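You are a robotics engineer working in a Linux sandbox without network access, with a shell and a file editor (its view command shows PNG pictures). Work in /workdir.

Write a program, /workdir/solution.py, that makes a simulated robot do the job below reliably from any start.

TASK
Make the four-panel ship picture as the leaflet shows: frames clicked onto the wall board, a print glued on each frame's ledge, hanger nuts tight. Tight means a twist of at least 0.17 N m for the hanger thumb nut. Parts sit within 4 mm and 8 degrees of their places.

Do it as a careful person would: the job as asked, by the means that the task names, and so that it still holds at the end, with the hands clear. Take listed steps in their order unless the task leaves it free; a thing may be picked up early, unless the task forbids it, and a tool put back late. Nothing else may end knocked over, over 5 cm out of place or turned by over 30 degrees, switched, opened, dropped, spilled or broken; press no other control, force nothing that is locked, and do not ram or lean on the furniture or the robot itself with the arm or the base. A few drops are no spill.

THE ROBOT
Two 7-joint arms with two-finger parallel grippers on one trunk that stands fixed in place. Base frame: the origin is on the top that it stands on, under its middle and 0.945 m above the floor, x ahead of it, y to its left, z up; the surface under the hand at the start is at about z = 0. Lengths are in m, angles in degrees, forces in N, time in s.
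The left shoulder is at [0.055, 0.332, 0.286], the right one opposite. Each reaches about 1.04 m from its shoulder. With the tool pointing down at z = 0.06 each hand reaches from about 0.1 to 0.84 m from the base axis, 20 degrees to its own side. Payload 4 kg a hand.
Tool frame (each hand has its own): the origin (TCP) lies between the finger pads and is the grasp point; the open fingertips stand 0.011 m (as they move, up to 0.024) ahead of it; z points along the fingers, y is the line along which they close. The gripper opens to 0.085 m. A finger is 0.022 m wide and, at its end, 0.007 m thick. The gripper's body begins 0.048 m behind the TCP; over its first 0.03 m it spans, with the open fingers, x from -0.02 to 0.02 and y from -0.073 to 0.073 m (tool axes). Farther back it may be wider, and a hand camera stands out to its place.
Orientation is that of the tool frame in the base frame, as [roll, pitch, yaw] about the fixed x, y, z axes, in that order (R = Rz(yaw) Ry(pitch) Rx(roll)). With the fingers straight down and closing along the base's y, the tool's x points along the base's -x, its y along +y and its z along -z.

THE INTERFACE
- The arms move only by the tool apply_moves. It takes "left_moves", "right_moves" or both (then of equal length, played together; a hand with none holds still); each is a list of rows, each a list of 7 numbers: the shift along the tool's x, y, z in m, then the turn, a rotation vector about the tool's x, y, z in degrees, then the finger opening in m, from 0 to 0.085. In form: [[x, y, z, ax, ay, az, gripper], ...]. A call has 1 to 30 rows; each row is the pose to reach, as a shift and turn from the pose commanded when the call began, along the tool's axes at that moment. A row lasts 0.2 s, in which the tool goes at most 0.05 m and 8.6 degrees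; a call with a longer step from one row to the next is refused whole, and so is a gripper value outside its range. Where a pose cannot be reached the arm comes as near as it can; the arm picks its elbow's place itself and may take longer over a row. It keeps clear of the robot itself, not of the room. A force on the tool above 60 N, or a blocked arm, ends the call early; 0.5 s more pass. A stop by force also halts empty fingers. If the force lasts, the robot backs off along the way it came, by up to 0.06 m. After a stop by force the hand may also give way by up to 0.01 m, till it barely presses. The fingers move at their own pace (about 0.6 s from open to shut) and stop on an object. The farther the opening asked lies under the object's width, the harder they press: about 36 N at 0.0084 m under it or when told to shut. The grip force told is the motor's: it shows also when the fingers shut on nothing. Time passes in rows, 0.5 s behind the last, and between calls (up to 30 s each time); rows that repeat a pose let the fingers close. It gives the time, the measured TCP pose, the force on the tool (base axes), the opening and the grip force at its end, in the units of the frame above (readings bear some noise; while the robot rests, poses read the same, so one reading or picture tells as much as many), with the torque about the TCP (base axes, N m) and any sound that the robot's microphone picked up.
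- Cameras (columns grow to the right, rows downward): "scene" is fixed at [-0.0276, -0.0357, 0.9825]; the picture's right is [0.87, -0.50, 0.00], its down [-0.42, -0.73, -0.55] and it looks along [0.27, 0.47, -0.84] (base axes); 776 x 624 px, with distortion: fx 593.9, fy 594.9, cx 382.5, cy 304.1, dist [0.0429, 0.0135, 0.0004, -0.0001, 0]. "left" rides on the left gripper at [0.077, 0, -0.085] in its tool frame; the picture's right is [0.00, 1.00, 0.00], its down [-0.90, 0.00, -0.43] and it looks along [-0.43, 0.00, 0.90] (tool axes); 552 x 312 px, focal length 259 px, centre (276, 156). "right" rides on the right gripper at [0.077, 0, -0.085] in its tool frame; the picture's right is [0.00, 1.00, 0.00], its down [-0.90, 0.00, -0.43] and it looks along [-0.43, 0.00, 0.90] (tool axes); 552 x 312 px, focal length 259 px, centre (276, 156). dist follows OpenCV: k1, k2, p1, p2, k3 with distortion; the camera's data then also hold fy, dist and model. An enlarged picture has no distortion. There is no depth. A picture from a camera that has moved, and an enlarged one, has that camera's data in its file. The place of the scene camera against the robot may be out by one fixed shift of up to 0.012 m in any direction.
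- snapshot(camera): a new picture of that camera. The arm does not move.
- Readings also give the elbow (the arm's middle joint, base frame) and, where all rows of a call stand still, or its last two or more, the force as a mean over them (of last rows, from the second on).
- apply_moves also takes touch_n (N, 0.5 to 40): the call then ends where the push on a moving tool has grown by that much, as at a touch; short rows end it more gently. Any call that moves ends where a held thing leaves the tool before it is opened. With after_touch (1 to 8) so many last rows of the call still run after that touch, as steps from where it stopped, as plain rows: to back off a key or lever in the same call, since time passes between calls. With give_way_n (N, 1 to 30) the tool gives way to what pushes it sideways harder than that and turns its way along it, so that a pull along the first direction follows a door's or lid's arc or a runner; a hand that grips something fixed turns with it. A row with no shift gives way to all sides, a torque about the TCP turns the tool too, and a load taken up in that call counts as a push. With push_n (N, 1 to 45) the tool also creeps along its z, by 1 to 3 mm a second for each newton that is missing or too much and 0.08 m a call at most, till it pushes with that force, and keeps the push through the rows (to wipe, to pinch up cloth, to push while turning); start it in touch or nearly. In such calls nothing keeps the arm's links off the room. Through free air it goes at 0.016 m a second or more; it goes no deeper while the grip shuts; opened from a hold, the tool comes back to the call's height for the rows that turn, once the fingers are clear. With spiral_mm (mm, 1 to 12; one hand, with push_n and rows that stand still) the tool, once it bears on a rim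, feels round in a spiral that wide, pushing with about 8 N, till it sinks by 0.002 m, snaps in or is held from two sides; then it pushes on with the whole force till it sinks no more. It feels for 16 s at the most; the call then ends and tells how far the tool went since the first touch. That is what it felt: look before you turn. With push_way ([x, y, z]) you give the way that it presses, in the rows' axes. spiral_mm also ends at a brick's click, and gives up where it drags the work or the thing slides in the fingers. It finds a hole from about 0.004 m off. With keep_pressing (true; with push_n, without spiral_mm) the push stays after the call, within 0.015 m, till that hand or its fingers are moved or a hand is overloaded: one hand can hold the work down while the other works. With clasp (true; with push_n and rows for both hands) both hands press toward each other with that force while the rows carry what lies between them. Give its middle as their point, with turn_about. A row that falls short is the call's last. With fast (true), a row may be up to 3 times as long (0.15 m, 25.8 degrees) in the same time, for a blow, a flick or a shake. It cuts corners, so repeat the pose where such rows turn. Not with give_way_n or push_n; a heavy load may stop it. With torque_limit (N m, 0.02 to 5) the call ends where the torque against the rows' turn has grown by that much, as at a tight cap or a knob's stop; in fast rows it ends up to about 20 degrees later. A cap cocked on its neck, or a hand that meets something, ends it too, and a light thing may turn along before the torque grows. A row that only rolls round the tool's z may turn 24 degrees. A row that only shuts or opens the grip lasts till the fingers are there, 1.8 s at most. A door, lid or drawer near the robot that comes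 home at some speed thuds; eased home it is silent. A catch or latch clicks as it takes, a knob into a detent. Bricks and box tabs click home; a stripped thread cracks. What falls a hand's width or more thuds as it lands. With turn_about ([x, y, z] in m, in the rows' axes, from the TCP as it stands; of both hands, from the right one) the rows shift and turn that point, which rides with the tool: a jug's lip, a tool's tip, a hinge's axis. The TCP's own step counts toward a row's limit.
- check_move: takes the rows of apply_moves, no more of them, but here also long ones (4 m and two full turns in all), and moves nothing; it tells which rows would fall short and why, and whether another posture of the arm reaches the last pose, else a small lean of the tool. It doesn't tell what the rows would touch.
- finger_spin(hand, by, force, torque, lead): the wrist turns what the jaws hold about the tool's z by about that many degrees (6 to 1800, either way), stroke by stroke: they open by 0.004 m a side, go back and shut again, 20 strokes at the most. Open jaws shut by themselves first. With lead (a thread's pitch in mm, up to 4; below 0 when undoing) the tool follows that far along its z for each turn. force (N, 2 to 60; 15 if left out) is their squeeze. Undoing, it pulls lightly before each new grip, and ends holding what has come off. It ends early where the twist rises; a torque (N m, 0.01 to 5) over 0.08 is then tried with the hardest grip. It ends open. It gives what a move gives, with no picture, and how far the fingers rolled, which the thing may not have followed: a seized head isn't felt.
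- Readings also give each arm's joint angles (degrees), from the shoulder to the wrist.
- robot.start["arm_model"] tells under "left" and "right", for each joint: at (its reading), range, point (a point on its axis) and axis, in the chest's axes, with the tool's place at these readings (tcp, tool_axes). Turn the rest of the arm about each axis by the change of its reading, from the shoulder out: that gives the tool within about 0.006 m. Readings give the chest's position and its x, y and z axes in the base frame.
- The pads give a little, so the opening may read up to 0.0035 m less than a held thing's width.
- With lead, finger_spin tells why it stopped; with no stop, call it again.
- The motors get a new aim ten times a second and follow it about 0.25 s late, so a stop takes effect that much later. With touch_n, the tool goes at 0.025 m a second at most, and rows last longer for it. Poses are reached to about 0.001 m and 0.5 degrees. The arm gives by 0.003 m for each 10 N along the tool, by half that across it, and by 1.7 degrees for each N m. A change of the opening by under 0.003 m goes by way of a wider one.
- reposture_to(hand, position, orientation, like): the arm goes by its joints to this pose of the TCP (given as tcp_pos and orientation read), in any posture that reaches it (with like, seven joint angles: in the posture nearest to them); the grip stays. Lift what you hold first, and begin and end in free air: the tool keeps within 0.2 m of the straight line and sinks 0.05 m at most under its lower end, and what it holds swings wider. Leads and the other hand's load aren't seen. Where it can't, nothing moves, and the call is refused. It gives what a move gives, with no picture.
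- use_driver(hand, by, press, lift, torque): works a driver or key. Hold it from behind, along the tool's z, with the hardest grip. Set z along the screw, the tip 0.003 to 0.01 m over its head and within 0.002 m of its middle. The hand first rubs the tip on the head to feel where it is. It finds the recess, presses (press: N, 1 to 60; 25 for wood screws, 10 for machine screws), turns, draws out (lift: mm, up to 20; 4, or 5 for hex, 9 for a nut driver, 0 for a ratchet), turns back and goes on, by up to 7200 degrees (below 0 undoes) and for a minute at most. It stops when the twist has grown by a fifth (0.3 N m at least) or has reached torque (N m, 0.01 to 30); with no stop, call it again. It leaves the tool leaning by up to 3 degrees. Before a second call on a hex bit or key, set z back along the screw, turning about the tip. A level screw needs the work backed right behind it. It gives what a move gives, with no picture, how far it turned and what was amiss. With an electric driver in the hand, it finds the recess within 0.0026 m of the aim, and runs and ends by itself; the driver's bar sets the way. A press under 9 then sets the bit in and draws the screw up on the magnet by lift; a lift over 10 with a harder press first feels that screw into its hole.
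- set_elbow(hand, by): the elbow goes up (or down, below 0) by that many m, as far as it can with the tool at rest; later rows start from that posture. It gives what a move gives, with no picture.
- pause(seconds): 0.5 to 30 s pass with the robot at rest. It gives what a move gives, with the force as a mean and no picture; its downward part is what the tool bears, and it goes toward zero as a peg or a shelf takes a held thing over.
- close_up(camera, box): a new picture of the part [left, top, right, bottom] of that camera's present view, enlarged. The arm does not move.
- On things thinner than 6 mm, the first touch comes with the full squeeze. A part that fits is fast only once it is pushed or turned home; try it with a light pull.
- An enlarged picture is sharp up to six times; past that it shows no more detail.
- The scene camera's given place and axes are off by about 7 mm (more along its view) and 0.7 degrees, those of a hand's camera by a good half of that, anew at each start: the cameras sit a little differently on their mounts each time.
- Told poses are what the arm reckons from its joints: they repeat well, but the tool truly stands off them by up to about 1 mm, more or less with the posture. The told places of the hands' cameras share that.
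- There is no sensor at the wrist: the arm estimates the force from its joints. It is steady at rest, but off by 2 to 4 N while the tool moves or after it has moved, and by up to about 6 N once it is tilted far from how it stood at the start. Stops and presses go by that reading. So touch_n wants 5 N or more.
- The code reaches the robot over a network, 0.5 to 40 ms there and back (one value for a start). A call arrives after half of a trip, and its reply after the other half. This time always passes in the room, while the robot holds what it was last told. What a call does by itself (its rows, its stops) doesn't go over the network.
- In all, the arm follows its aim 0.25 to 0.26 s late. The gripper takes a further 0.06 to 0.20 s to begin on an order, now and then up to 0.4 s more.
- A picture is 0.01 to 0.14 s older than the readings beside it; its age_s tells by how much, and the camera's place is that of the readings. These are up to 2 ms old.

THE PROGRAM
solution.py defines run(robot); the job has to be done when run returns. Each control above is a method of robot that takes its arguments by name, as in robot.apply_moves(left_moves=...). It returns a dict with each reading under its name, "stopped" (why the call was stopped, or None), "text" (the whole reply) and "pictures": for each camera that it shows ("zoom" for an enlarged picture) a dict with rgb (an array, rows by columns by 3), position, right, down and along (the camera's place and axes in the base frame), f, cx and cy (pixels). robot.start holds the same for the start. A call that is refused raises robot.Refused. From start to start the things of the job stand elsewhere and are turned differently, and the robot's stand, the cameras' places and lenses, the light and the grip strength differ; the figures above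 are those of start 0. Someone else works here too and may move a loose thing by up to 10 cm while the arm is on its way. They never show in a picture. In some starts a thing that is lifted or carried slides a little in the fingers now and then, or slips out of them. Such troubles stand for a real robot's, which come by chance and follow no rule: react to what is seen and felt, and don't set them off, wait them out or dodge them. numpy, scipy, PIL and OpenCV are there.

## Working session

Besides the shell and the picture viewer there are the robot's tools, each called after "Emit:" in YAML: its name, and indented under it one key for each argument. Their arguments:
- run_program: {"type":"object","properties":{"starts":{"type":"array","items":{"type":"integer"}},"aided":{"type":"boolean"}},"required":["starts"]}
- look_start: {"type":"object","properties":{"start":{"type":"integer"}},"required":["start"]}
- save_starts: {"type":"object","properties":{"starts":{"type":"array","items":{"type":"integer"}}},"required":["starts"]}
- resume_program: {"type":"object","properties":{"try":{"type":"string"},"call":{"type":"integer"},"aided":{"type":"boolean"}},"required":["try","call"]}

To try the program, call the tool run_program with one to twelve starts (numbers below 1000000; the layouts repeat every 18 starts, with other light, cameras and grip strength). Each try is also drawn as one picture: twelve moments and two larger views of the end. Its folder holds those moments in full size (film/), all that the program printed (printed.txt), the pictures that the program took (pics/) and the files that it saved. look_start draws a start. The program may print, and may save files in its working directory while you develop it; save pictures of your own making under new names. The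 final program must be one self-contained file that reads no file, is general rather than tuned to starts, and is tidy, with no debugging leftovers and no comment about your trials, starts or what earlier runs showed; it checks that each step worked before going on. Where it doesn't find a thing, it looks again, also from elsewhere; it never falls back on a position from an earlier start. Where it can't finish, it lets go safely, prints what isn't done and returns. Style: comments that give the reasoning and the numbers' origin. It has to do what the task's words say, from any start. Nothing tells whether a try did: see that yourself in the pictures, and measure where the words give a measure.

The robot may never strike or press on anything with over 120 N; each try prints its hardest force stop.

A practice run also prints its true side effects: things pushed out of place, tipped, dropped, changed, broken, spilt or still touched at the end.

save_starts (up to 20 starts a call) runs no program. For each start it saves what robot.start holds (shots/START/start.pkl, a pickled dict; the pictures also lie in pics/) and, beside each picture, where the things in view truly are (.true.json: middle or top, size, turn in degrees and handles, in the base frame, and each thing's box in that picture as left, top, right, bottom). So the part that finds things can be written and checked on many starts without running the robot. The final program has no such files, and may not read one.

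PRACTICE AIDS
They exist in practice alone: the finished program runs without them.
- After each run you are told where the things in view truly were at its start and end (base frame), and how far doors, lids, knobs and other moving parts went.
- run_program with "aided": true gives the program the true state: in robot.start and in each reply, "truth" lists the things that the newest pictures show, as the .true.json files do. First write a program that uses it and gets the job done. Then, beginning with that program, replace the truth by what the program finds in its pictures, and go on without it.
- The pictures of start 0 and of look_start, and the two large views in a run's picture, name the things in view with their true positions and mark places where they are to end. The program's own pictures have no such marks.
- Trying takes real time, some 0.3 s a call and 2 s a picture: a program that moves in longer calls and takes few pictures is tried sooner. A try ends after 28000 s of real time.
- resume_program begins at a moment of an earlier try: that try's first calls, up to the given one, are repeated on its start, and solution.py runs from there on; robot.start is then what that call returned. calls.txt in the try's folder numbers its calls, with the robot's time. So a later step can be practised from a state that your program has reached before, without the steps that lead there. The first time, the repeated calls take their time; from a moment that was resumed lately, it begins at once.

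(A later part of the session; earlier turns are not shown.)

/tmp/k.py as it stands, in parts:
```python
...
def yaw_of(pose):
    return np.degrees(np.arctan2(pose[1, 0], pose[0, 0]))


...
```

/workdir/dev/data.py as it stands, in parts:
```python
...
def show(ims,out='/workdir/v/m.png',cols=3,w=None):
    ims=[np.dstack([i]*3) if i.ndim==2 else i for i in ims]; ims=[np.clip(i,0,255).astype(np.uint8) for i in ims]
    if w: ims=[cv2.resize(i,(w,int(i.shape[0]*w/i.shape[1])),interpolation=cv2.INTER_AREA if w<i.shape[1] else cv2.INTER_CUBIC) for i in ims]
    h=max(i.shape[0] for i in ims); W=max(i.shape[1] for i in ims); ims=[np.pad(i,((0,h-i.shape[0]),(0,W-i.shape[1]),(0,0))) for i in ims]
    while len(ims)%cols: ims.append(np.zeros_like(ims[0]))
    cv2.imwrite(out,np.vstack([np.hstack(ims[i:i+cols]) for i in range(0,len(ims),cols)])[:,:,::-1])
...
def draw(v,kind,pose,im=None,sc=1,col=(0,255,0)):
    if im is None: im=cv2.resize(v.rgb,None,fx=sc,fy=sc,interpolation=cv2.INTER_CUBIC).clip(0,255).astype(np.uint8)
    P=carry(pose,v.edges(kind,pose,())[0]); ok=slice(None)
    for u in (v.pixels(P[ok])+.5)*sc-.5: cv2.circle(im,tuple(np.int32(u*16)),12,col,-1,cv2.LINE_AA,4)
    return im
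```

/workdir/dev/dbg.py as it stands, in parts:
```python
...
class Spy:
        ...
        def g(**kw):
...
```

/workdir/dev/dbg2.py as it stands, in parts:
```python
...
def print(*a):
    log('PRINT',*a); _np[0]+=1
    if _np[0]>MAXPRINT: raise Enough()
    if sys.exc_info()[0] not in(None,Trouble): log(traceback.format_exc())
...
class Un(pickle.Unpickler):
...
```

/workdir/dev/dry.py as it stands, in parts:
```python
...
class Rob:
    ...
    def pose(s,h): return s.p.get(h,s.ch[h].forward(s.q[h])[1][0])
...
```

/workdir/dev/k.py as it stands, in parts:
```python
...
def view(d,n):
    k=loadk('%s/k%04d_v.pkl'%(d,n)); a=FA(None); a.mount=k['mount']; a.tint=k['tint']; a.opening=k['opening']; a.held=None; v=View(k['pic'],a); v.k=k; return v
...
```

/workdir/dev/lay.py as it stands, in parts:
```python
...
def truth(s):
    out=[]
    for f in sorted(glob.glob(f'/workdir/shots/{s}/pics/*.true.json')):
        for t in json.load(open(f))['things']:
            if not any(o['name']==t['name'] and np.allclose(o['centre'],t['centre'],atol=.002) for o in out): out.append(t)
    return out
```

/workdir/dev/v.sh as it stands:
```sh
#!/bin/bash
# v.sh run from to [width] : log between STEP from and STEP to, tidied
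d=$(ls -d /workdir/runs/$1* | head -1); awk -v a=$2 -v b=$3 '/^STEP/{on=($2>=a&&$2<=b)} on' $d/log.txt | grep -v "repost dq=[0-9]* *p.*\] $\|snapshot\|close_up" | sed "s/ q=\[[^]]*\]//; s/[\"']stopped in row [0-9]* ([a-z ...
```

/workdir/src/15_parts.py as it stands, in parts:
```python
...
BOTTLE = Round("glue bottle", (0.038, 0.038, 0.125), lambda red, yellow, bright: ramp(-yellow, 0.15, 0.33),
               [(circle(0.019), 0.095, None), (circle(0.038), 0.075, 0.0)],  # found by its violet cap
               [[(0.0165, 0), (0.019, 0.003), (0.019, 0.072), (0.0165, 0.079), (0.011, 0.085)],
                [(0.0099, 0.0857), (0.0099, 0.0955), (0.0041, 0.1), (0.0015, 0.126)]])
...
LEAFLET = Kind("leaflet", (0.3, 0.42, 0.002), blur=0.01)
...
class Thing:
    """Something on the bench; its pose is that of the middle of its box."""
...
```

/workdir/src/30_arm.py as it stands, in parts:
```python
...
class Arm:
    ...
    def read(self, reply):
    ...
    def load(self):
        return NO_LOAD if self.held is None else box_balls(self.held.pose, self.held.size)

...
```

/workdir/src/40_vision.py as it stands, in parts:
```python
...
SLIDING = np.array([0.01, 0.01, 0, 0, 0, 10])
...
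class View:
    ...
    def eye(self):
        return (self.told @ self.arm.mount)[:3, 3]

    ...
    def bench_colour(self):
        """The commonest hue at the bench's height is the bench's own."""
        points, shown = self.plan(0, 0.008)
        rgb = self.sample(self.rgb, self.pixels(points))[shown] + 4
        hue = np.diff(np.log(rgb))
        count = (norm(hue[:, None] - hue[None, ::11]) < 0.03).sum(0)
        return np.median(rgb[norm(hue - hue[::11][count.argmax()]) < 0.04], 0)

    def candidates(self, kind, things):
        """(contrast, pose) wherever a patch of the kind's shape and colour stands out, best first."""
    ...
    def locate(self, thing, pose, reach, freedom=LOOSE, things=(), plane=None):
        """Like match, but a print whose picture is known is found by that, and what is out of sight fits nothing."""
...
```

```bash
cd /workdir; cat dev/dbg.py dev/dbg2.py dev/k.py dev/kk.py dev/t_sv.py dev/ed.py dev/off.py
```

```text
# ================= development only
import builtins, time, pickle, json, os
_log=None
def log(*a):
    global _log
    if _log is None: _log=open('log.txt','w')
    builtins.print(*a,file=_log,flush=True)
np.set_printoptions(precision=4,suppress=True,linewidth=200)
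class Spy:
    def __init__(s,robot): s.r=robot; s.start=robot.start; s.Refused=robot.Refused; s.n=0; s.last=robot.start; s.truth=robot.start.get('truth'); s.t0=time.time(); s.alltruth={}
    def __getattr__(s,name):
        f=getattr(s.r,name)
        def g(**kw):
            t=time.time()
            if s.n>globals().get('MAXCALLS',9999): raise Enough()
            try: r=f(**kw)
            except s.Refused as e: log('   REFUSED',name,str(e)[:200]); raise
            s.n+=1; s.last=r
            if r.get('truth'):
                s.truth=r['truth']
                for u in s.truth: s.alltruth[u['name'],tuple(np.round(u['centre'][:2],2))]=u
            if name in('snapshot','close_up'): log(f'  #{s.n} {name} {kw.get("camera")}'); return r
            h=kw.get('hand') or ('right' if 'right_moves' in kw else 'left')
            o={k:v for k,v in kw.items() if k not in('hand','position','orientation','like','left_moves','right_moves')}
            rows=kw.get(h+'_moves'); what=f'{len(rows)}r{np.round(np.array(rows[-1])*[1e3,1e3,1e3,1,1,1,1e3],1).tolist()}' if rows else ''
            if 'like' in kw: what='dq=%.0f'%np.abs(np.array(kw['like'])-r[h+'_joint angles']).max()
            extra=[l[:260] for l in r['text'].split('\n') if l and not l.startswith(('left_','right_','chest','time_s','left joints allow','right joints allow'))]
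            log(f"  #{s.n} {h[0]} t={r['time_s']:.0f} {name[:6]} {what} {o or ''} p={np.round(np.array(r[h+'_tcp_pos'])*1e3,1).tolist()} f={r[h+'_ft_force']} w={r[h+'_gripper_width']*1e3:.1f} gf={r[h+'_grip_force']} tz={r[h+'_ft_torque'][2]} q={np.round(r[h+'_joint angles']).astype(int).tolist()} {extra or ''}")
            return r
        return g
def truths(robot,name): return [t for t in robot.truth if name in t['name']]
def tr(robot,name): log('   TRUTH',[(t['name'],t['centre'],t.get('yaw'),t.get('tilt')) for t in truths(robot,name)])
def tpose(t): return flat(*t['centre'],t['yaw'])
def resumed(robot,s):
    if 'arm_model' not in robot.start:
        st=pickle.load(open(f'/workdir/shots/{s}/start.pkl','rb'))
        robot.start={**robot.pause(seconds=.5),'arm_model':st['arm_model'],'truth':robot.start.get('truth')}
def keep(arm,pic,tag):
    arm.robot.k=getattr(arm.robot,'__dict__').get('k',0)+1
    d={k:v for k,v in pic.items() if k!='rgb'}; d['png']=cv2.imencode('.png',pic['rgb'])[1]
    pickle.dump(dict(pic=d,tool=arm.pose,opening=arm.opening,side=arm.side,truth=arm.robot.truth,tag=tag),open('k%03d_%s.pkl'%(arm.robot.k,tag),'wb'))

_picture=Arm.picture; _vn=[0]
def _pic(self,kind=None,pose=None):
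    v=_picture(self,kind,pose)
    if not hasattr(v,'n'):
        r=self.robot.last; p=list(r['pictures'].values())[0]; v.n=self.robot.n
        d={k:x for k,x in p.items() if k!='rgb'}; d['png']=cv2.imencode('.png',p['rgb'])[1]
        pickle.dump(dict(pic=d,tool=self.pose,opening=self.opening,side=self.side,truth=r.get('truth'),tag='v',mount=self.mount,tint=self.tint,kind=kind and kind.name,pose=pose),open('k%04d_v.pkl'%v.n,'wb'))
    return v
Arm.picture=_pic

# ---- job debugging: logs, state for resuming
import traceback
RESUME=None
class Enough(BaseException): pass
MAXCALLS=1300; MAXPRINT=14; _np=[0]
def print(*a):
    log('PRINT',*a); _np[0]+=1
    if _np[0]>MAXPRINT: raise Enough()
    if sys.exc_info()[0] not in(None,Trouble): log(traceback.format_exc())
KINDS=dict(BOARD=BOARD,FRAME=FRAME,PRINT=PRINT,HANGER=HANGER,NUT=NUT,BOTTLE=BOTTLE,HANGER_REST=HANGER_REST,PRINT_REST=PRINT_REST,LEAFLET=LEAFLET)
class Pk(pickle.Pickler):
    def persistent_id(s,o):
        if isinstance(o,Kind): return next((k for k,v in KINDS.items() if v is o),None) or ('framed',[float(l[0][:,0].mean()) for l in o.loops[9:]])
        if isinstance(o,Spy): return 'robot'
        if isinstance(o,type) and o.__name__ in('Job','Arm','Room','Scout','Thing','Chain','Grip') and o is globals()[o.__name__]: return o.__name__
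class Un(pickle.Unpickler):
    def persistent_load(s,k): return framed(k[1]) if type(k) is tuple else s.robot if k=='robot' else KINDS.get(k) or globals()[k]
import sys,types
def _reg():
    m=sys.modules.setdefault(Job.__module__,types.ModuleType(Job.__module__))
    for k in('Job','Arm','Room','Scout','Thing','Chain','Grip'): setattr(m,k,globals()[k])
def nearest(robot,name,p):
    c=[u for u in robot.truth or [] if 'size' in u and name.split()[-1] in u['name'] and ('rest' in u['name'])==('rest' in name) and ('print' not in name or u['name']==name)]
    return min(c,key=lambda u:norm(np.array(u['centre'])-p[:3,3]),default=None)
_match=View.match
def _m(self,kind,pose,reach,*a,**k):
    r=_match(self,kind,pose,reach,*a,**k); f=sys._getframe(1).f_code.co_name
    if f=='locate': f=sys._getframe(2).f_code.co_name
    if f not in('find','calibrate','fit_mount','<listcomp>','find_leaflet') or f=='<listcomp>' and sys._getframe(2).f_code.co_name!='fit_mount':
        d=inverse(pose)@r[1]; s=f'    ~{f} {kind.name} n={len(r[0][0].points)} share={r[2]:.2f}/{r[3]:.2f} d={np.round(d[:3,3]*1e3,1).tolist()} r={np.round(rotvec_of(d),1).tolist()}'
        u=nearest(self.arm.robot,kind.name if kind is not PRINT else ' print',r[1]) if kind is not PRINT else min([u for u in self.arm.robot.truth or [] if u['name'].endswith(' print')],key=lambda u:norm(np.array(u['centre'])-r[1][:3,3]),default=None)
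        if u: s+=f" | vs truth {np.round((r[1][:3,3]-u['centre'])*1e3,1).tolist()} yaw {wrap(yaw_of(r[1])-u['yaw'],kind.period):.1f} tilt {tilt_of(r[1]):.0f}/{u['tilt']}"
        log(s)
    return r
View.match=_m
_tu=Arm.true_up
def _t(self,pose):
    e=lambda: (np.round((self.pose-pose)[:3,3]*1e3,1).tolist(),np.round(rotvec_of(inverse(pose)@self.pose),1).tolist())
    a=e(); _tu(self,pose); log('    ~true_up',a,'->',e())
Arm.true_up=_t
_pick=Mover.pick
def _p(self,thing,plan):
    if plan.arm: log(f'    ~pick {thing.name} at {np.round(thing.pose[:3,3],3).tolist()} {plan.arm.side} cost {plan.cost:.0f} tilt {180-tilt_of(plan.pose):.0f} final {plan.grip.final}')
    return _pick(self,thing,plan)
Mover.pick=_p
_feel=Job.feel
def _f(self,*a):
    r=_feel(self,*a); log('    ~feel high %.1f'%(r[1]*1e3)); return r
Job.feel=_f
def report(job):
    robot=job.arms[0].robot; robot.snapshot(camera='scene'); b=[u for u in robot.truth or [] if u['name']=='wall board']
    if not b: return
    B=inverse(flat(*b[0]['centre'][:2],0,b[0]['yaw']))
    log('    ~on board:',[(u['name'].split()[-2][:5],*np.round(carry(B,u['centre'])*1e3).astype(int).tolist(),round(wrap(u['yaw']-b[0]['yaw'])),u['tilt']) for u in robot.truth if 'tilt' in u and u is not b[0] and (np.abs(carry(B,u['centre'])[:2])<[.185,.11]).all()])
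_seek=Scout.seek; _miss=[0]
def _sk(self,thing):
    log('    ~seek',thing.name,np.round(thing.pose[:3,3],3).tolist()); r=_seek(self,thing)
    if not r:
        log('PRINT (lost %s)'%thing.name); _miss[0]+=1
        if _miss[0]>2: raise Enough()
    return r
Scout.seek=_sk
def run(robot):
  try:
    _reg(); spy=Spy(robot)
    if RESUME:
        u=Un(open(RESUME,'rb')); u.robot=spy; job,i,spy.n,start=u.load(); spy.start=start
    else: job,i=Job(spy),0
    steps=job.steps()
    while i<len(steps):
        Pk(open('state%02d_call%d.pkl'%(i,spy.n),'wb')).dump((job,i,spy.n,spy.start))
        log('STEP',i,steps[i][0],'call',spy.n,'t',round(spy.last.get('time_s',0)))
        if 'SKIP' in globals() and i in SKIP: i+=1; continue
        if 'HOOK' in globals() and HOOK(job,i): return
        if not job.attempt(*steps[i]): log('FAILED'); break
        if i==0:
            for t in job.room.things:
                if t.kind is not PRINT_REST and spy.alltruth: log('    ~'+cmp(spy,t))
            json.dump([u for u in spy.alltruth.values() if 'yaw' in u],open('truth.json','w'))
        i+=1
    job.attempt('clear',job.clear_hands); report(job); log('END',i,len(steps))
  except Enough: log('ENOUGH')
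  except Exception: log(traceback.format_exc())
def cmp(robot,t):
    c=[u for u in robot.alltruth.values() if 'size' in u and (t.name.split()[-1] in u['name'])and('rest' in u['name'])==('rest' in t.name) and (t.kind is not PRINT or u['name']==t.name)]
    if not c: return f'{t.name} ? {t.pose[:3,3]}'
    u=min(c,key=lambda u:norm(np.array(u['centre'][:2])-t.pose[:2,3]))
    return f"{t.name}: d={np.round((t.pose[:3,3]-u['centre'])*1e3,1).tolist()} yaw {wrap(yaw_of(t.pose)-u['yaw'],360 if t.kind is PRINT else t.kind.period):.1f} tilt {tilt_of(t.pose):.0f}/{u['tilt']}"
# k.py run n n n : show logged views with the kind's model drawn where it was expected
exec(open('/workdir/dev/data.py').read())
d=glob.glob('/workdir/runs/%s*'%sys.argv[1])[0]; ims=[]
NAMES={k.name:k for k in(BOARD,FRAME,PRINT,HANGER,NUT,BOTTLE)}
def view(d,n):
    k=loadk('%s/k%04d_v.pkl'%(d,n)); a=FA(None); a.mount=k['mount']; a.tint=k['tint']; a.opening=k['opening']; a.held=None; v=View(k['pic'],a); v.k=k; return v
if __name__=='__main__':
    for n in sys.argv[2:]:
        v=view(d,int(n.strip('p'))); ims.append(draw(v,NAMES[v.k['kind']],v.k['pose'],sc=700/v.rgb.shape[1]) if v.k['kind'] and 'p' not in n else cv2.resize(v.rgb,None,fx=700/v.rgb.shape[1],fy=700/v.rgb.shape[1],interpolation=cv2.INTER_CUBIC))
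    show(ims,cols=2)
# kk.py name run:n run:n ... : views (gamma) with true pose drawn; suffix p = plain
import sys; A=sys.argv[1:]; sys.argv=['','035']
exec(open('/workdir/dev/k.py').read().split("if __name__")[0])
for a in A[1:]:
    r,n=a.split(':'); v=view(glob.glob('/workdir/runs/%s*'%r)[0],int(n.strip('pg'))); v.rgb=255*(v.rgb/255)**.6; sc=760/v.rgb.shape[1]
    if 'p' in n: ims.append(cv2.resize(v.rgb,None,fx=sc,fy=sc,interpolation=cv2.INTER_CUBIC)); continue
    c=[u for u in v.k['truth'] if A[0] in u['name']]; p=v.k['pose'] if v.k['pose'] is not None else v.tool
    u=min(c,key=lambda u:norm(u['centre']-p[:3,3])); kind=KIND[u['name']]; P=p if 'g' in n else tpose(u)
    if kind is BOARD: P[2,3]=.007
    ims.append(draw(v,kind,P,sc=sc))
show(ims,cols=2)
# offline take_stock on logged surveys: t_sv.py runprefix...
import sys; A=sys.argv[1:]; sys.argv=['','035']
exec(open('/workdir/dev/k.py').read().split("if __name__")[0])
import multiprocessing as mp, json; cv2.setNumThreads(1)
def one(d):
    L=open(d+'/log.txt').read(); 
    if 'STEP 1 ' not in L: return d+' no survey'
    end=int(L.split('STEP 1 ')[1].split('call ')[1].split()[0])
    ns=[n for n in sorted(int(f[-10:-6]) for f in glob.glob(d+'/k????_v.pkl')) if n<=end]
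    last={}; allk=sorted(glob.glob(d+'/k????_v.pkl'))
    for f in allk:
        k=loadk(f)
        if not np.allclose(k['mount'],np.eye(4)) and k['side'] not in last: last[k['side']]=k
        if len(last)==2: break
    V=[view(d,n) for n in ns]
    for v in V:
        if v.k['side'] in last: v.arm.mount=last[v.k['side']]['mount']
        v.arm.tint=[u.k['tint'] for u in V if u.k['side']==v.k['side']][-1]
        if v.arm.tint is None: v.arm.tint=v.bench_colour()
    V=[v for v in V if v.eye[2]>.38]
    s=Scout(Room()); s.take_stock(V); T=json.load(open(d+'/truth.json')); out=[]; used=set()
    for t in s.room.things:
        if t.kind is PRINT_REST: continue
        c=[(norm(np.subtract(u['centre'][:2],t.pose[:2,3])),i) for i,u in enumerate(T) if KIND.get(u['name']) is t.kind]
        e,i=min(c,default=(9,-1)); used.add(i if e<.02 else -1)
        ye=wrap(yaw_of(t.pose)-T[i]['yaw']-90*(t.kind is HANGER_REST),180 if t.kind is HANGER else 360 if t.kind is PRINT else t.kind.period)
        if e>.006 or abs(ye)>8 and t.kind is not NUT or t.kind is PRINT and t.name!=T[i]['name']: out.append('%s %s e=%.0f yaw %.0f'%(t.name,np.round(t.pose[:2,3],2),e*1e3,ye))
    for k,c in((FRAME,4),(PRINT,4),(HANGER,2),(NUT,2),(BOTTLE,1),(HANGER_REST,1)):
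        n=sum(t.kind is k for t in s.room.things)
        if n<c: out.append('ONLY %d %s'%(n,k.name))
    return '%s %d views leaflet %s %s'%(d[14:],len(V),s.room.leaflet is not None,out)
with mp.Pool(2) as P:
    for r in P.imap(one,[d for a in A for d in sorted(glob.glob('/workdir/runs/%s*'%a))]): print(r)
def sub(f,a,b,n=1):
    import glob
    f=glob.glob('/workdir/src/%s*.py'%f)[0] if f.isdigit() else f
    s=open(f).read(); assert a in s,(f,a); open(f,'w').write(s.replace(a,b,n))
def cut(f,a,z,b):
    "replace from a up to (not including) z"
    import glob
    f=glob.glob('/workdir/src/%s*.py'%f)[0] if f.isdigit() else f
    s=open(f).read(); i=s.index(a); j=s.index(z,i+len(a)) if z else len(s); open(f,'w').write(s[:i]+b+s[j:])
# offline helpers: exec the src pieces
import sys,glob,pickle,json,time; sys.path[:0]=['/workdir/dev']
for f in sorted(glob.glob('/workdir/src/[0-9]*.py')): exec(compile(open(f).read(),f,'exec'))
import lay
np.set_printoptions(precision=4,suppress=True,linewidth=200)
class Fake:
    class Refused(Exception): pass
    def __init__(s,n): s.start=pickle.load(open(f'/workdir/shots/{n}/start.pkl','rb'))
def tpose(t): return flat(*t['centre'],t['yaw'])
```

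```bash
cd /workdir; ls runs | tail -8; cat dev/data.py; dev/v.sh 036_start122 0 0 220 | grep "~" | head -40; dev/v.sh 036_start122 5 5 220 | head -70
```

```text
035_start122
035_start125
035_start54
036_start113
036_start118
036_start122
036_start36
036_start54
exec(open('/workdir/dev/off.py').read())
def loadk(f):
    d=pickle.load(open(f,'rb')); d['pic']['rgb']=cv2.imdecode(d['pic'].pop('png'),1); return d
def ks(run,tag='*'): return [loadk(f) for f in sorted(glob.glob(f'/workdir/runs/{run}/k???_{tag}.pkl'))]
RUNS=['024_start29']+['025_start%d'%s for s in(19,24,26,30,32)]
def show(ims,out='/workdir/v/m.png',cols=3,w=None):
    ims=[np.dstack([i]*3) if i.ndim==2 else i for i in ims]; ims=[np.clip(i,0,255).astype(np.uint8) for i in ims]
    if w: ims=[cv2.resize(i,(w,int(i.shape[0]*w/i.shape[1])),interpolation=cv2.INTER_AREA if w<i.shape[1] else cv2.INTER_CUBIC) for i in ims]
    h=max(i.shape[0] for i in ims); W=max(i.shape[1] for i in ims); ims=[np.pad(i,((0,h-i.shape[0]),(0,W-i.shape[1]),(0,0))) for i in ims]
    while len(ims)%cols: ims.append(np.zeros_like(ims[0]))
    cv2.imwrite(out,np.vstack([np.hstack(ims[i:i+cols]) for i in range(0,len(ims),cols)])[:,:,::-1])
class FA:
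    def __init__(s,room): s.room=room; s.mount=np.eye(4); s.tint=np.ones(3); s.held=None
def views(run,tag='*',arms=None):
    room=Room(); arms=arms or {h:FA(room) for h in('left','right')}; out=[]
    for k in ks(run,tag):
        a=arms[k['side']]; a.pose=k['tool']; a.opening=k['opening']; v=View(k['pic'],a); v.k=k; out.append(v)
    return out
KIND={'wall board':BOARD,'small box frame':FRAME,'brass wall hanger':HANGER,'hanger thumb nut':NUT,'small glue bottle':BOTTLE,'hanger rest':HANGER_REST,**{n+' print':PRINT for n in('bow','rock','wave','stern')}}
def things(run):
    out=[]
    for t in pickle.load(open(f'/workdir/runs/{run}/truth.pkl','rb')):
        if t['name'] in KIND:
            k=KIND[t['name']]; p=tpose(t)
            if k is BOARD: p[2,3]=.007
            if k is PRINT: p[2,3]=.0205
            if k is BOTTLE: p[2,3]=.0625
            if k is HANGER_REST: p=p@turn('z',90)
            th=Thing(k,p); th.name=t['name']; th.t=t; out.append(th)
    return out
def draw(v,kind,pose,im=None,sc=1,col=(0,255,0)):
    if im is None: im=cv2.resize(v.rgb,None,fx=sc,fy=sc,interpolation=cv2.INTER_CUBIC).clip(0,255).astype(np.uint8)
    P=carry(pose,v.edges(kind,pose,())[0]); ok=slice(None)
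    for u in (v.pixels(P[ok])+.5)*sc-.5: cv2.circle(im,tuple(np.int32(u*16)),12,col,-1,cv2.LINE_AA,4)
    return im
    ~board: d=[-0.4,-0.1,-8.0] yaw 0.5 tilt 0/0
    ~stern print: d=[-0.1,0.6,-0.5] yaw 0.4 tilt 0/0
    ~bow print: d=[-1.2,1.6,-0.5] yaw 1.1 tilt 0/0
    ~wave print: d=[0.4,1.8,-0.5] yaw 1.2 tilt 0/0
    ~rock print: d=[-0.4,1.3,-0.5] yaw 0.2 tilt 0/0
    ~frame: d=[-0.8,3.7,0.0] yaw 1.4 tilt 0/0
    ~frame: d=[-1.9,0.8,0.0] yaw -0.3 tilt 0/0
    ~frame: d=[1.1,9.5,0.0] yaw 0.9 tilt 0/0
    ~frame: d=[-0.7,2.2,0.0] yaw 0.1 tilt 0/0
    ~hanger: d=[-0.7,-1.2,0.0] yaw 0.3 tilt 0/0
    ~hanger: d=[2.1,7.7,-10.0] yaw 1.9 tilt 0/0
    ~nut: d=[-1.5,-0.5,0.0] yaw 11.7 tilt 0/0
    ~nut: d=[-1.3,-1.3,0.0] yaw 0.7 tilt 0/0
    ~hanger rest: d=[1.1,2.8,0.0] yaw -87.9 tilt 0/0
STEP 5 glue the ledges call 177 t 357
  #178 l t=359 repost dq=1  p=[272.8,199.8,264.3] f=[0.6,-1.5,-0.6] w=77.9 gf=0.1 tz=0.02 ['head pan,tilt: [20.8,61.7]']
    ~see_board board n=857 share=0.95/0.71 d=[0.5,-0.7,0.0] r=[0,0,-0.1] | vs truth [-0.5,-0.4,-8.0] yaw 0.5 tilt 0/0
    ~seek glue bottle [0.324,0.199,0.062]
  #180 l t=364 repost dq=1  p=[298.3,154.1,160.1] f=[-0.3,0.6,-0.8] w=77.9 gf=0.1 tz=0.09 ['head pan,tilt: [20.8,61.7]']
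    ~fit glue bottle n=73 share=0.23/0.13 d=[0.8,0.5,0.6] r=[0,-0.3,-0.0] | vs truth [-108.7,268.2,0.1] yaw -0.0 tilt 0/0
    ~fit glue bottle n=73 share=0.36/0.20 d=[0.4,1.1,-0.1] r=[0,-0.1,0.0] | vs truth [-109.3,268.9,9.4] yaw 0.0 tilt 0/0
    ~fit glue bottle n=72 share=0.33/0.17 d=[-2.5,-0.1,-0.5] r=[-0.6,-0.2,0.0] | vs truth [-112.3,267.6,13.0] yaw 0.0 tilt 1/0
    ~fit glue bottle n=73 share=0.34/0.16 d=[-3.5,-0.6,0.1] r=[0.1,0.6,-0.0] | vs truth [-113.3,267.2,17.6] yaw -0.0 tilt 1/0
    ~fit glue bottle n=73 share=0.38/0.18 d=[-2.4,4.5,0.4] r=[0.1,-0.1,0.0] | vs truth [-112.7,272.4,35.9] yaw 0.0 tilt 0/0
  #182 l t=370 repost dq=2  p=[311.6,174.8,171.3] f=[-0.6,-0.8,-0.7] w=77.9 gf=0.1 tz=-0.01 ['head pan,tilt: [20.8,61.7]']
  #183 l t=375 repost dq=2  p=[322.1,196.1,182.6] f=[-1.4,-0.5,-1.4] w=77.9 gf=0.1 tz=-0.11 ['head pan,tilt: [20.8,61.7]']
    ~fit glue bottle n=73 share=0.34/0.20 d=[0.1,-0.4,-4.0] r=[0.6,0.2,-0.0] | vs truth [-109.2,268.4,5.4] yaw 0.0 tilt 1/0
    ~fit glue bottle n=237 share=0.36/0.18 d=[-0.6,-5.0,2.2] r=[-0.7,0.3,0.0] | vs truth [-109.9,263.8,11.6] yaw -0.0 tilt 1/0
    ~fit glue bottle n=73 share=0.37/0.24 d=[-0.7,-0.4,-2.1] r=[-1.3,0.1,0.0] | vs truth [-109.7,266.6,5.2] yaw 0.4 tilt 2/0
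    ~fit glue bottle n=237 share=0.45/0.24 d=[0.7,-1.5,1.8] r=[0.3,-0.3,0.0] | vs truth [-108.3,265.7,9.2] yaw 0.4 tilt 1/0
    ~fit glue bottle n=73 share=0.38/0.19 d=[-0.2,0.8,-0.1] r=[0,0.4,0.0] | vs truth [-109.2,267.5,6.8] yaw -0.1 tilt 2/0
    ~fit glue bottle n=237 share=0.39/0.23 d=[-1.1,-0.3,0.0] r=[-0.2,0.2,0.0] | vs truth [-109.9,266.3,7.0] yaw -0.1 tilt 2/0
    ~fit glue bottle n=73 share=0.42/0.20 d=[-0.8,0.2,2.3] r=[0.2,0,-0.0] | vs truth [-113.5,272.6,38.2] yaw 0.0 tilt 0/0
    ~fit glue bottle n=237 share=0.36/0.17 d=[8.1,5.7,-9.1] r=[-0.2,-0.2,0.0] | vs truth [-104.5,278.1,26.9] yaw 0.0 tilt 0/0
    ~fit glue bottle n=73 share=0.38/0.20 d=[-1.0,-0.1,-0.1] r=[-0.2,0.8,0.0] | vs truth [-111.6,272.5,36.1] yaw -0.2 tilt 1/0
    ~fit glue bottle n=238 share=0.40/0.20 d=[0.4,2.1,-1.8] r=[-0.3,0.3,-0.0] | vs truth [-110.5,274.8,34.5] yaw -0.2 tilt 1/0
    ~fit glue bottle n=73 share=0.41/0.20 d=[-0.9,0.5,0.0] r=[-0.8,0.3,0.0] | vs truth [-112.4,273.1,37.0] yaw -0.3 tilt 1/0
    ~fit glue bottle n=234 share=0.42/0.19 d=[0.4,0.1,-0.0] r=[-0.3,-0.2,0.0] | vs truth [-111.1,273.1,37.0] yaw -0.3 tilt 1/0
    ~fit glue bottle n=73 share=0.37/0.17 d=[-1.3,0,0.7] r=[0,-0.4,0.0] | vs truth [-113.6,267.7,13.7] yaw 0.0 tilt 1/0
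    ~fit glue bottle n=237 share=0.43/0.25 d=[0.9,-2.7,-2.8] r=[-0.2,-0.2,0.0] | vs truth [-111.4,264.9,10.3] yaw 0.0 tilt 1/0
    ~fit glue bottle n=73 share=0.32/0.17 d=[1.7,2.1,-1.3] r=[0.5,-1.0,-0.0] | vs truth [-110.8,268.8,8.8] yaw 0.4 tilt 1/0
    ~fit glue bottle n=237 share=0.44/0.25 d=[1.2,-0.8,-2.3] r=[-1.2,0.5,0.0] | vs truth [-111.2,265.9,7.8] yaw 0.4 tilt 2/0
    ~fit glue bottle n=72 share=0.39/0.20 d=[-1.3,0.5,-0.2] r=[0.5,-0.3,-0.0] | vs truth [-112.3,268.0,7.3] yaw -0.2 tilt 1/0
    ~fit glue bottle n=237 share=0.45/0.25 d=[0.2,-1.2,0.0] r=[-0.3,0,0.0] | vs truth [-110.8,266.4,7.5] yaw -0.2 tilt 1/0
    ~fit glue bottle n=73 share=0.52/0.21 d=[-1.3,2.3,-1.4] r=[0,0.3,0.0] | vs truth [-114.7,269.5,16.3] yaw 0.0 tilt 1/0
    ~fit glue bottle n=237 share=0.40/0.20 d=[6.1,-8.5,7.1] r=[1.0,-0.5,0.0] | vs truth [-107.2,258.7,24.6] yaw -0.0 tilt 1/0
    ~fit glue bottle n=121 share=0.36/0.18 d=[-0.6,-1.6,4.6] r=[0.9,-0.1,0.0] | vs truth [-110.9,264.8,21.3] yaw -0.4 tilt 2/0
    ~fit glue bottle n=237 share=0.43/0.19 d=[-0.5,0.4,1.5] r=[0,0.1,-0.0] | vs truth [-111.0,266.8,18.2] yaw -0.4 tilt 2/0
    ~fit glue bottle n=84 share=0.34/0.17 d=[-1.0,-0.1,0.0] r=[0.3,0.3,0.0] | vs truth [-112.4,264.8,21.1] yaw 0.3 tilt 2/0
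    ~fit glue bottle n=237 share=0.45/0.20 d=[-0.5,0.3,0.0] r=[0,0.2,-0.0] | vs truth [-111.9,265.3,21.1] yaw 0.3 tilt 2/0
    ~fit glue bottle n=73 share=0.40/0.22 d=[-3.7,0.1,3.3] r=[0.4,1.4,0.0] | vs truth [-112.5,268.3,3.3] yaw 0.0 tilt 1/0
    ~fit glue bottle n=235 share=0.37/0.20 d=[0.8,1.6,2.7] r=[1.0,-0.2,-0.0] | vs truth [-107.9,269.8,2.7] yaw -0.0 tilt 1/0
    ~fit glue bottle n=73 share=0.45/0.27 d=[-2.2,0.6,-3.2] r=[0.5,-0.4,0.0] | vs truth [-112.7,269.3,2.3] yaw 0.1 tilt 2/0
    ~fit glue bottle n=234 share=0.37/0.21 d=[0.2,-0.7,-0.0] r=[-0.4,0.2,0.0] | vs truth [-110.5,267.6,5.4] yaw 0.1 tilt 1/0
    ~fit glue bottle n=73 share=0.40/0.21 d=[0.3,0.6,-0.1] r=[-0.2,0.1,0.0] | vs truth [-111.5,269.0,5.5] yaw -0.3 tilt 1/0
    ~fit glue bottle n=234 share=0.35/0.20 d=[1.1,-0.3,0.0] r=[0.2,-0.4,-0.0] | vs truth [-110.7,268.1,5.6] yaw -0.3 tilt 1/0
  #185 l t=380 repost dq=0  p=[279.7,224.2,397.8] f=[0.3,-0.4,-1.3] w=77.9 gf=0.0 tz=-0.15 ['head pan,tilt: [20.8,61.7]']
  #187 l t=384 repost dq=2  p=[267.7,-136.7,159.9] f=[1.9,1.0,0.9] w=77.9 gf=0.2 tz=-0.05 ['head pan,tilt: [20.8,61.7]']
    ~fit glue bottle n=84 share=0.32/0.13 d=[-0.3,-5.3,1.0] r=[0.8,-1.1,0.0] | vs truth [-166.1,-124.7,0.5] yaw -0.0 tilt 1/0
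    ~fit glue bottle n=73 share=0.19/0.10 d=[-0.8,-6.7,0.5] r=[-0.7,-0.2,0.0] | vs truth [-166.4,-126.1,10.0] yaw 0.0 tilt 1/0
    ~fit glue bottle n=73 share=0.30/0.15 d=[0,-6.6,1.1] r=[-1.7,-0.3,0.0] | vs truth [-165.5,-126.1,14.6] yaw 0.0 tilt 2/0
    ~fit glue bottle n=73 share=0.31/0.14 d=[-0.4,-5.3,0.2] r=[-0.1,0.6,-0.0] | vs truth [-165.8,-124.8,17.7] yaw -0.0 tilt 1/0
    ~fit glue bottle n=73 share=0.22/0.11 d=[3.5,3.9,-0.5] r=[0.8,-0.9,0.0] | vs truth [-161.5,-115.6,35.0] yaw -0.0 tilt 1/0
  #189 l t=386 repost dq=1  p=[310.8,-56.9,160.2] f=[0.3,0.1,0.4] w=77.9 gf=0.0 tz=-0.08 ['head pan,tilt: [20.8,61.7]']
    ~fit glue bottle n=73 share=0.12/0.06 d=[4.5,-11.2,0.5] r=[-0.9,1.4,0.0] | vs truth [-118.1,-50.6,-0.0] yaw -0.0 tilt 2/0
    ~fit glue bottle n=133 share=0.25/0.17 d=[-3.7,-14.5,-1.5] r=[0.3,0.2,0.0] | vs truth [-126.1,-53.9,8.0] yaw 0.0 tilt 0/0
    ~fit glue bottle n=133 share=0.22/0.17 d=[-3.9,-14.3,-0.5] r=[0,-0.4,-0.0] | vs truth [-126.2,-53.7,13.0] yaw -0.0 tilt 0/0
    ~fit glue bottle n=131 share=0.22/0.17 d=[-2.8,-13.8,-0.3] r=[-0.1,-0.3,-0.0] | vs truth [-125.0,-53.2,17.2] yaw -0.0 tilt 0/0
    ~fit glue bottle n=110 share=0.08/0.04 d=[-2.7,-6.7,-0.1] r=[0.4,0.2,-0.0] | vs truth [-124.5,-46.1,35.4] yaw -0.0 tilt 0/0
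  #191 l t=387 repost dq=0  p=[249.8,-63.5,159.7] f=[1.6,-0.5,0.1] w=77.9 gf=0.0 tz=-0.1 ['head pan,tilt: [20.8,61.7]']
    ~fit glue bottle n=127 share=0.09/0.04 d=[-5.8,-11.0,0.2] r=[-0.2,-0.7,0.0] | vs truth [-189.2,-56.8,-0.3] yaw 0.0 tilt 1/0
    ~fit glue bottle n=133 share=0.22/0.14 d=[-4.8,-14.0,-1.1] r=[-0.4,-1.4,-0.0] | vs truth [-188.0,-59.8,8.4] yaw 0.0 tilt 1/0
    ~fit glue bottle n=133 share=0.24/0.15 d=[-5.8,-13.5,-0.6] r=[-0.4,-0.9,0.0] | vs truth [-188.9,-59.3,12.9] yaw 0.0 tilt 1/0
    ~fit glue bottle n=133 share=0.20/0.09 d=[-7.1,-11.4,0.3] r=[1.0,0.4,-0.0] | vs truth [-190.2,-57.2,17.8] yaw 0.0 tilt 1/0
    ~fit glue bottle n=211 share=0.28/0.14 d=[-12.4,-11.6,-0.2] r=[-0.5,-1.0,-0.0] | vs truth [-195.1,-57.5,35.3] yaw 0.0 tilt 1/0
  #193 l t=393 repost dq=1  p=[272.4,198.9,397.7] f=[-0.2,-1.1,-1.4] w=77.9 gf=0.1 tz=-0.02 ['head pan,tilt: [20.8,61.7]']
  #195 l t=396 repost dq=1  p=[240.3,-142.5,159.6] f=[1.1,0.4,1.7] w=77.9 gf=0.1 tz=-0.05 ['head pan,tilt: [20.8,61.7]']
    ~fit glue bottle n=73 share=0.41/0.18 d=[-0.2,-5.9,-0.8] r=[-0.3,-0.9,0.0] | vs truth [-167.6,-124.1,-1.3] yaw 0.0 tilt 1/0
    ~fit glue bottle n=73 share=0.27/0.15 d=[0.2,-6.7,-0.0] r=[-1.3,-0.4,0.0] | vs truth [-167.1,-124.8,9.5] yaw 0.0 tilt 1/0
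    ~fit glue bottle n=84 share=0.38/0.13 d=[1.0,-4.9,0.8] r=[0.6,-1.0,0.0] | vs truth [-166.2,-122.9,14.3] yaw -0.0 tilt 1/0
    ~fit glue bottle n=73 share=0.34/0.14 d=[0.8,-4.9,-0.7] r=[0.1,-0.6,-0.0] | vs truth [-166.3,-122.9,16.8] yaw -0.0 tilt 1/0
    ~fit glue bottle n=73 share=0.32/0.18 d=[4.3,3.8,-0.1] r=[1.0,-1.7,0.0] | vs truth [-162.5,-114.0,35.4] yaw -0.0 tilt 2/0
  #197 l t=398 repost dq=1  p=[289.9,-143.1,159.6] f=[0,0.9,-0.3] w=77.9 gf=0.0 tz=-0.12 ['head pan,tilt: [20.8,61.7]']
    ~fit glue bottle n=123 share=0.31/0.11 d=[-3.9,1.5,-0.4] r=[1.3,-1.4,-0.0] | vs truth [-121.7,-116.7,-0.9] yaw -0.0 tilt 2/0
```

```bash
cd /workdir; cat > /tmp/t1.py <<'EOF'
import sys; sys.argv=['','036_start122']
exec(open('/workdir/dev/k.py').read().split("if __name__")[0])
import json
T=json.load(open(d+'/truth.json'))
print([(u['name'],u['centre'],u['yaw']) for u in T if 'bottle' in u['name'] or 'leaf' in u['name'] or 'board' in u['name']])
ns=sorted(int(f[-10:-6]) for f in glob.glob(d+'/k????_v.pkl'))
for n in ns:
    v=view(d,n)
    if v.eye[2]>.38:
        if v.arm.tint is None: v.arm.tint=v.bench_colour()
        c=v.candidates(BOTTLE,[])[:4]
        tb=[u['centre'] for u in v.k['truth'] or [] if 'bottle' in u['name']]
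        print(n,np.round(v.eye,2),tb,[(round(float(a),2),np.round(p[:2,3],3).tolist(),round(v.locate(Thing(BOTTLE,p),p,.004,SLIDING).share,2)) for a,p in c])
EOF
OMP_NUM_THREADS=1 python3 /tmp/t1.py | cut -c1-260 | head -40
```

```text
[('wall board', [0.324, 0.198, 0.015], -91.0), ('small glue bottle', [0.418, -0.06, 0.063], -85.0), ('ship picture leaflet', [0.541, 0.207, 0.133], -90.0)]
4 [0.27 0.18 0.5 ] [[0.418, -0.06, 0.063]] [(0.79, [0.64, 0.027], np.float64(0.56)), (0.74, [0.64, 0.161], np.float64(0.4)), (0.71, [0.629, 0.12], np.float64(0.5)), (0.67, [0.629, -0.01], np.float64(0.52))]
6 [0.27 0.28 0.48] [] []
11 [0.27 0.63 0.5 ] [] []
14 [ 0.27 -0.03  0.5 ] [[0.418, -0.06, 0.063]] [(0.89, [0.413, -0.059], np.float64(0.86)), (0.75, [0.611, 0.181], np.float64(0.62)), (0.74, [0.624, 0.096], np.float64(0.52)), (0.62, [0.614, 0.058], np.float64(0.56))]
16 [ 0.27 -0.25  0.5 ] [[0.418, -0.06, 0.063]] [(0.53, [0.397, -0.277], np.float64(0.61)), (0.52, [0.44, -0.271], np.float64(0.43)), (0.52, [0.438, -0.243], np.float64(0.52)), (0.52, [0.296, -0.205], np.float64(0.49))]
18 [0.32 0.19 0.5 ] [] [(0.81, [0.621, 0.03], np.float64(0.62)), (0.78, [0.309, -0.186], np.float64(0.55)), (0.77, [0.621, 0.16], np.float64(0.52)), (0.73, [0.611, 0.122], np.float64(0.49))]
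32 [ 0.25 -0.27  0.5 ] [] [(0.57, [0.424, -0.204], np.float64(0.33)), (0.54, [0.035, -0.049], np.float64(0.43)), (0.53, [0.395, -0.284], np.float64(0.49)), (0.53, [0.293, -0.184], np.float64(0.55))]
99 [0.23 0.69 0.5 ] [] []
186 [0.33 0.2  0.5 ] [] [(0.79, [0.267, -0.188], np.float64(0.48)), (0.56, [0.31, -0.108], np.float64(0.31)), (0.47, [0.25, -0.115], np.float64(0.5)), (0.46, [0.274, -0.137], np.float64(0.53))]
194 [0.32 0.2  0.5 ] [] [(0.77, [0.435, -0.067], np.float64(0.89)), (0.67, [0.266, -0.187], np.float64(0.56)), (0.67, [0.315, -0.187], np.float64(0.42)), (0.67, [0.315, -0.186], np.float64(0.4))]
204 [0.36 0.3  0.5 ] [] []
207 [0.36 0.08 0.5 ] [[0.433, -0.069, 0.063]] [(0.8, [0.61, 0.016], np.float64(0.5)), (0.75, [0.598, 0.108], np.float64(0.45)), (0.72, [0.608, 0.148], np.float64(0.52)), (0.67, [0.602, -0.021], np.float64(0.6))]
220 [0.17 0.3  0.5 ] [] [(0.4, [0.062, 0.011], np.float64(0.28)), (0.36, [0.062, -0.023], np.float64(0.34)), (0.36, [0.037, -0.024], np.float64(0.37)), (0.35, [0.037, 0.009], np.float64(0.19))]
229 [0.17 0.08 0.5 ] [] [(0.71, [0.43, -0.064], np.float64(0.82)), (0.53, [-0.07, 0.016], np.float64(0.41)), (0.49, [0.456, -0.006], np.float64(0.56)), (0.42, [0.061, 0.014], np.float64(0.25))]
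243 [0.36 0.52 0.5 ] [] []
245 [ 0.36 -0.14  0.5 ] [[0.433, -0.069, 0.063]] [(0.79, [0.432, -0.068], np.float64(0.87)), (0.66, [0.598, 0.039], np.float64(0.48)), (0.52, [0.461, -0.254], np.float64(0.54)), (0.52, [0.453, -0.15], np.float64(0.56))]
258 [0.17 0.52 0.5 ] [] []
262 [ 0.17 -0.14  0.5 ] [] [(0.84, [0.432, -0.063], np.float64(0.78)), (0.54, [0.389, -0.255], np.float64(0.6)), (0.53, [0.456, -0.02], np.float64(0.56)), (0.51, [0.424, -0.143], np.float64(0.48))]
276 [0.36 0.74 0.5 ] [] []
279 [ 0.36 -0.36  0.5 ] [] [(0.73, [0.45, -0.208], np.float64(0.41)), (0.57, [0.419, -0.209], np.float64(0.49)), (0.56, [0.411, -0.291], np.float64(0.6)), (0.52, [0.312, -0.219], np.float64(0.27))]
292 [0.17 0.74 0.5 ] [] []
295 [ 0.17 -0.36  0.5 ] [] [(0.71, [0.421, -0.205], np.float64(0.55)), (0.62, [0.389, -0.207], np.float64(0.37)), (0.56, [0.382, -0.288], np.float64(0.65)), (0.54, [0.282, -0.216], np.float64(0.38))]
318 [0.32 0.2  0.5 ] [[0.433, -0.069, 0.063]] [(0.8, [0.634, -0.016], np.float64(0.67)), (0.77, [0.629, 0.117], np.float64(0.52)), (0.74, [0.619, 0.079], np.float64(0.53)), (0.69, [0.626, -0.053], np.float64(0.51))]
329 [0.32 0.2  0.5 ] [] [(0.8, [0.442, -0.066], np.float64(0.91)), (0.63, [0.272, -0.189], np.float64(0.55)), (0.62, [0.323, -0.189], np.float64(0.41)), (0.56, [0.437, -0.191], np.float64(0.61))]
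339 [0.36 0.3  0.5 ] [] [(0.31, [0.478, 0.023], np.float64(0.63))]
341 [0.36 0.08 0.5 ] [[0.433, -0.069, 0.063]] [(0.79, [0.437, -0.066], np.float64(0.92)), (0.78, [0.616, 0.02], np.float64(0.52)), (0.76, [0.611, 0.151], np.float64(0.5)), (0.75, [0.603, 0.111], np.float64(0.5))]
353 [0.17 0.3  0.5 ] [] []
356 [0.17 0.08 0.5 ] [] [(0.58, [0.432, -0.065], np.float64(0.93)), (0.51, [-0.07, 0.017], np.float64(0.45)), (0.48, [0.456, -0.007], np.float64(0.61)), (0.42, [-0.042, 0.014], np.float64(0.45))]
375 [0.36 0.52 0.5 ] [] []
377 [ 0.36 -0.14  0.5 ] [[0.433, -0.069, 0.063]] [(0.81, [0.432, -0.069], np.float64(0.96)), (0.65, [0.598, 0.038], np.float64(0.56)), (0.53, [0.416, -0.261], np.float64(0.72)), (0.53, [0.322, -0.264], np.float64(0.44))]
387 [0.18 0.52 0.5 ] [] []
391 [ 0.17 -0.14  0.5 ] [] [(0.84, [0.434, -0.063], np.float64(0.78)), (0.52, [0.427, -0.171], np.float64(0.46)), (0.52, [0.294, -0.259], np.float64(0.53)), (0.52, [0.456, -0.018], np.float64(0.59))]
404 [0.36 0.74 0.5 ] [] []
407 [ 0.36 -0.36  0.5 ] [] [(0.72, [0.45, -0.208], np.float64(0.57)), (0.61, [0.419, -0.209], np.float64(0.54)), (0.55, [0.411, -0.291], np.float64(0.63)), (0.54, [0.31, -0.219], np.float64(0.37))]
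422 [0.17 0.74 0.5 ] [] []
425 [ 0.17 -0.36  0.5 ] [] [(0.71, [0.421, -0.205], np.float64(0.49)), (0.6, [0.392, -0.205], np.float64(0.5)), (0.55, [0.382, -0.288], np.float64(0.62)), (0.54, [0.282, -0.216], np.float64(0.41))]
443 [0.32 0.2  0.5 ] [[0.433, -0.069, 0.063]] [(0.81, [0.632, -0.015], np.float64(0.61)), (0.76, [0.629, 0.117], np.float64(0.53)), (0.74, [0.619, 0.078], np.float64(0.53)), (0.69, [0.626, -0.053], np.float64(0.41))]
451 [0.32 0.2  0.5 ] [] [(0.8, [0.442, -0.066], np.float64(0.91)), (0.66, [0.323, -0.188], np.float64(0.37)), (0.65, [0.274, -0.188], np.float64(0.61)), (0.53, [0.438, -0.188], np.float64(0.55))]
459 [0.36 0.3  0.5 ] [] [(0.31, [0.475, 0.015], np.float64(0.6))]
```

```bash
cd /workdir; ls runs/036_start122/*.pkl | grep state; cat > /tmp/t2.py <<'EOF'
import sys; sys.argv=['','036_start122']
exec(open('/workdir/dev/k.py').read().split("if __name__")[0])
exec(open('/workdir/dev/dbg.py').read().split("_picture=")[0]); 
exec(open('/workdir/dev/dbg2.py').read().split("def nearest")[0].replace("def print","def _print"))
u=Un(open(glob.glob(d+'/state05*')[0],'rb')); u.robot=None
job,i,n,start=u.load()
print(job.room.leaflet, job.scout.sheet[0].pose)
for t in job.room.things: print(t.name,np.round(t.pose[:3,3],3),round(yaw_of(t.pose)))
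v=view(d,14); v.arm.tint=v.bench_colour()
for name,m in [('sheet',job.scout.sheet)]+[(t.name,[t]) for t in job.room.things]:
    print(name,[(round(float(a),2),np.round(p[:2,3],3).tolist()) for a,p in v.candidates(BOTTLE,m)[:2]])
im=draw(v,LEAFLET,job.scout.sheet[0].pose,sc=2)
v2=view(d,4); im2=draw(v2,LEAFLET,job.scout.sheet[0].pose,sc=2)
show([im,im2],cols=1)
EOF
OMP_NUM_THREADS=1 python3 /tmp/t2.py | cut -c1-260 | head -70
```

```text
runs/036_start122/state00_call0.pkl
runs/036_start122/state01_call41.pkl
runs/036_start122/state02_call61.pkl
runs/036_start122/state03_call80.pkl
runs/036_start122/state04_call120.pkl
runs/036_start122/state05_call177.pkl
[[ 1.      0.     -0.      0.445 ]
 [ 0.      1.      0.      0.0679]
 [-0.      0.      1.      0.    ]
 [ 0.      0.      0.      1.    ]] [[ 0.4695  0.     -0.8829  0.5154]
 [ 0.      1.      0.      0.0679]
 [ 0.8829  0.      0.4695  0.1324]
 [ 0.      0.      0.      1.    ]]
board [0.324 0.199 0.007] -90
stern print [ 0.422 -0.261  0.02 ] -86
bow print [ 0.251 -0.182  0.02 ] -85
wave print [ 0.258 -0.272  0.02 ] -85
rock print [ 0.416 -0.172  0.02 ] -86
hanger [0.15  0.413 0.002] -6
hanger [0.32  0.449 0.002] -89
nut [ 0.202 -0.034  0.007] 12
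nut [0.092 0.099 0.007] 26
print rest [ 0.422 -0.261  0.004] -86
print rest [ 0.251 -0.182  0.004] -85
print rest [ 0.258 -0.272  0.004] -85
print rest [ 0.416 -0.172  0.004] -86
hanger rest [0.276 0.445 0.005] 91
frame [0.307 0.333 0.025] -90
frame [0.306 0.244 0.025] -90
frame [0.306 0.155 0.025] -90
frame [0.305 0.066 0.025] -90
sheet [(0.53, [0.298, -0.171]), (0.51, [0.435, -0.16])]
board [(0.84, [0.413, -0.059]), (0.73, [0.624, 0.096])]
stern print [(0.84, [0.413, -0.059]), (0.73, [0.624, 0.096])]
bow print [(0.84, [0.413, -0.059]), (0.73, [0.624, 0.096])]
wave print [(0.84, [0.413, -0.059]), (0.73, [0.624, 0.096])]
rock print [(0.84, [0.413, -0.059]), (0.73, [0.624, 0.096])]
hanger [(0.84, [0.413, -0.059]), (0.73, [0.624, 0.096])]
hanger [(0.84, [0.413, -0.059]), (0.73, [0.624, 0.096])]
nut [(0.84, [0.413, -0.059]), (0.73, [0.624, 0.096])]
nut [(0.84, [0.413, -0.059]), (0.73, [0.624, 0.096])]
print rest [(0.84, [0.413, -0.059]), (0.73, [0.624, 0.096])]
print rest [(0.84, [0.413, -0.059]), (0.73, [0.624, 0.096])]
print rest [(0.84, [0.413, -0.059]), (0.73, [0.624, 0.096])]
print rest [(0.84, [0.413, -0.059]), (0.73, [0.624, 0.096])]
hanger rest [(0.84, [0.413, -0.059]), (0.73, [0.624, 0.096])]
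frame [(0.84, [0.413, -0.059]), (0.73, [0.624, 0.096])]
frame [(0.84, [0.413, -0.059]), (0.73, [0.624, 0.096])]
frame [(0.84, [0.413, -0.059]), (0.73, [0.624, 0.096])]
frame [(0.84, [0.413, -0.059]), (0.73, [0.624, 0.096])]
```

```bash
cd /workdir; cat > /tmp/t3.py <<'EOF'
import json,glob,numpy as np
for s in range(18):
    T={}
    for f in glob.glob(f'shots/{s}/*.true.json')+glob.glob(f'shots/{s}/pics/*.true.json'):
        j=json.load(open(f)); j=j if isinstance(j,list) else j.get('things',j)
        for u in j: T[u['name']]=u
    b=T.get('wall board'); l=T.get('ship picture leaflet'); g=T.get('small glue bottle')
    print(s,b and (b['centre'],b['yaw']),l and (l['centre'],l['yaw']), l and b and np.round(np.subtract(l['centre'],b['centre'])[:2],3), g and g['centre'])
EOF
python3 /tmp/t3.py; python3 - <<'EOF'
import cv2,numpy as np
im=cv2.imread('/workdir/v/m.png'); print(im.shape)
EOF
```

```text
0 ([0.318, 0.5, 0.015], -90.0) None None [0.381, 0.228, 0.063]
1 ([0.309, 0.459, 0.015], -89.0) ([0.534, 0.44, 0.133], -92.0) [ 0.225 -0.019] [0.375, 0.217, 0.063]
2 ([0.32, 0.504, 0.015], -90.0) None None None
3 ([0.318, 0.5, 0.015], -90.0) None None None
4 ([0.268, 0.5, 0.015], -90.0) ([0.491, 0.495, 0.133], -90.0) [ 0.223 -0.005] [0.346, 0.243, 0.063]
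5 ([0.318, 0.5, 0.015], -90.0) None None None
6 ([0.18, 0.545, 0.015], -180.0) None None None
7 ([0.298, 0.486, 0.015], 89.0) None None [0.343, 0.247, 0.063]
8 ([0.268, 0.45, 0.015], -90.0) ([0.489, 0.45, 0.133], -90.0) [0.221 0.   ] [0.317, 0.218, 0.063]
9 ([0.323, 0.512, 0.015], -89.0) None None None
10 ([0.315, 0.436, 0.015], -89.0) None None [0.37, 0.21, 0.063]
11 ([0.222, 0.515, 0.015], 1.0) None None [0.294, 0.283, 0.063]
12 ([0.213, -0.089, 0.015], -85.0) ([0.533, -0.113, 0.133], -87.0) [ 0.32  -0.024] [0.368, -0.218, 0.063]
13 ([0.321, 0.496, 0.015], -90.0) None None None
14 ([0.324, 0.198, 0.015], -91.0) ([0.541, 0.207, 0.133], -90.0) [0.217 0.009] [0.418, -0.06, 0.063]
15 ([0.317, 0.49, 0.015], -91.0) ([0.543, 0.523, 0.133], -90.0) [0.226 0.033] [0.341, 0.262, 0.063]
16 ([0.318, 0.5, 0.015], -90.0) None None [0.349, 0.252, 0.063]
17 ([0.318, 0.5, 0.015], -90.0) ([0.539, 0.5, 0.133], -90.0) [0.221 0.   ] None
(1248, 1104, 3)
```

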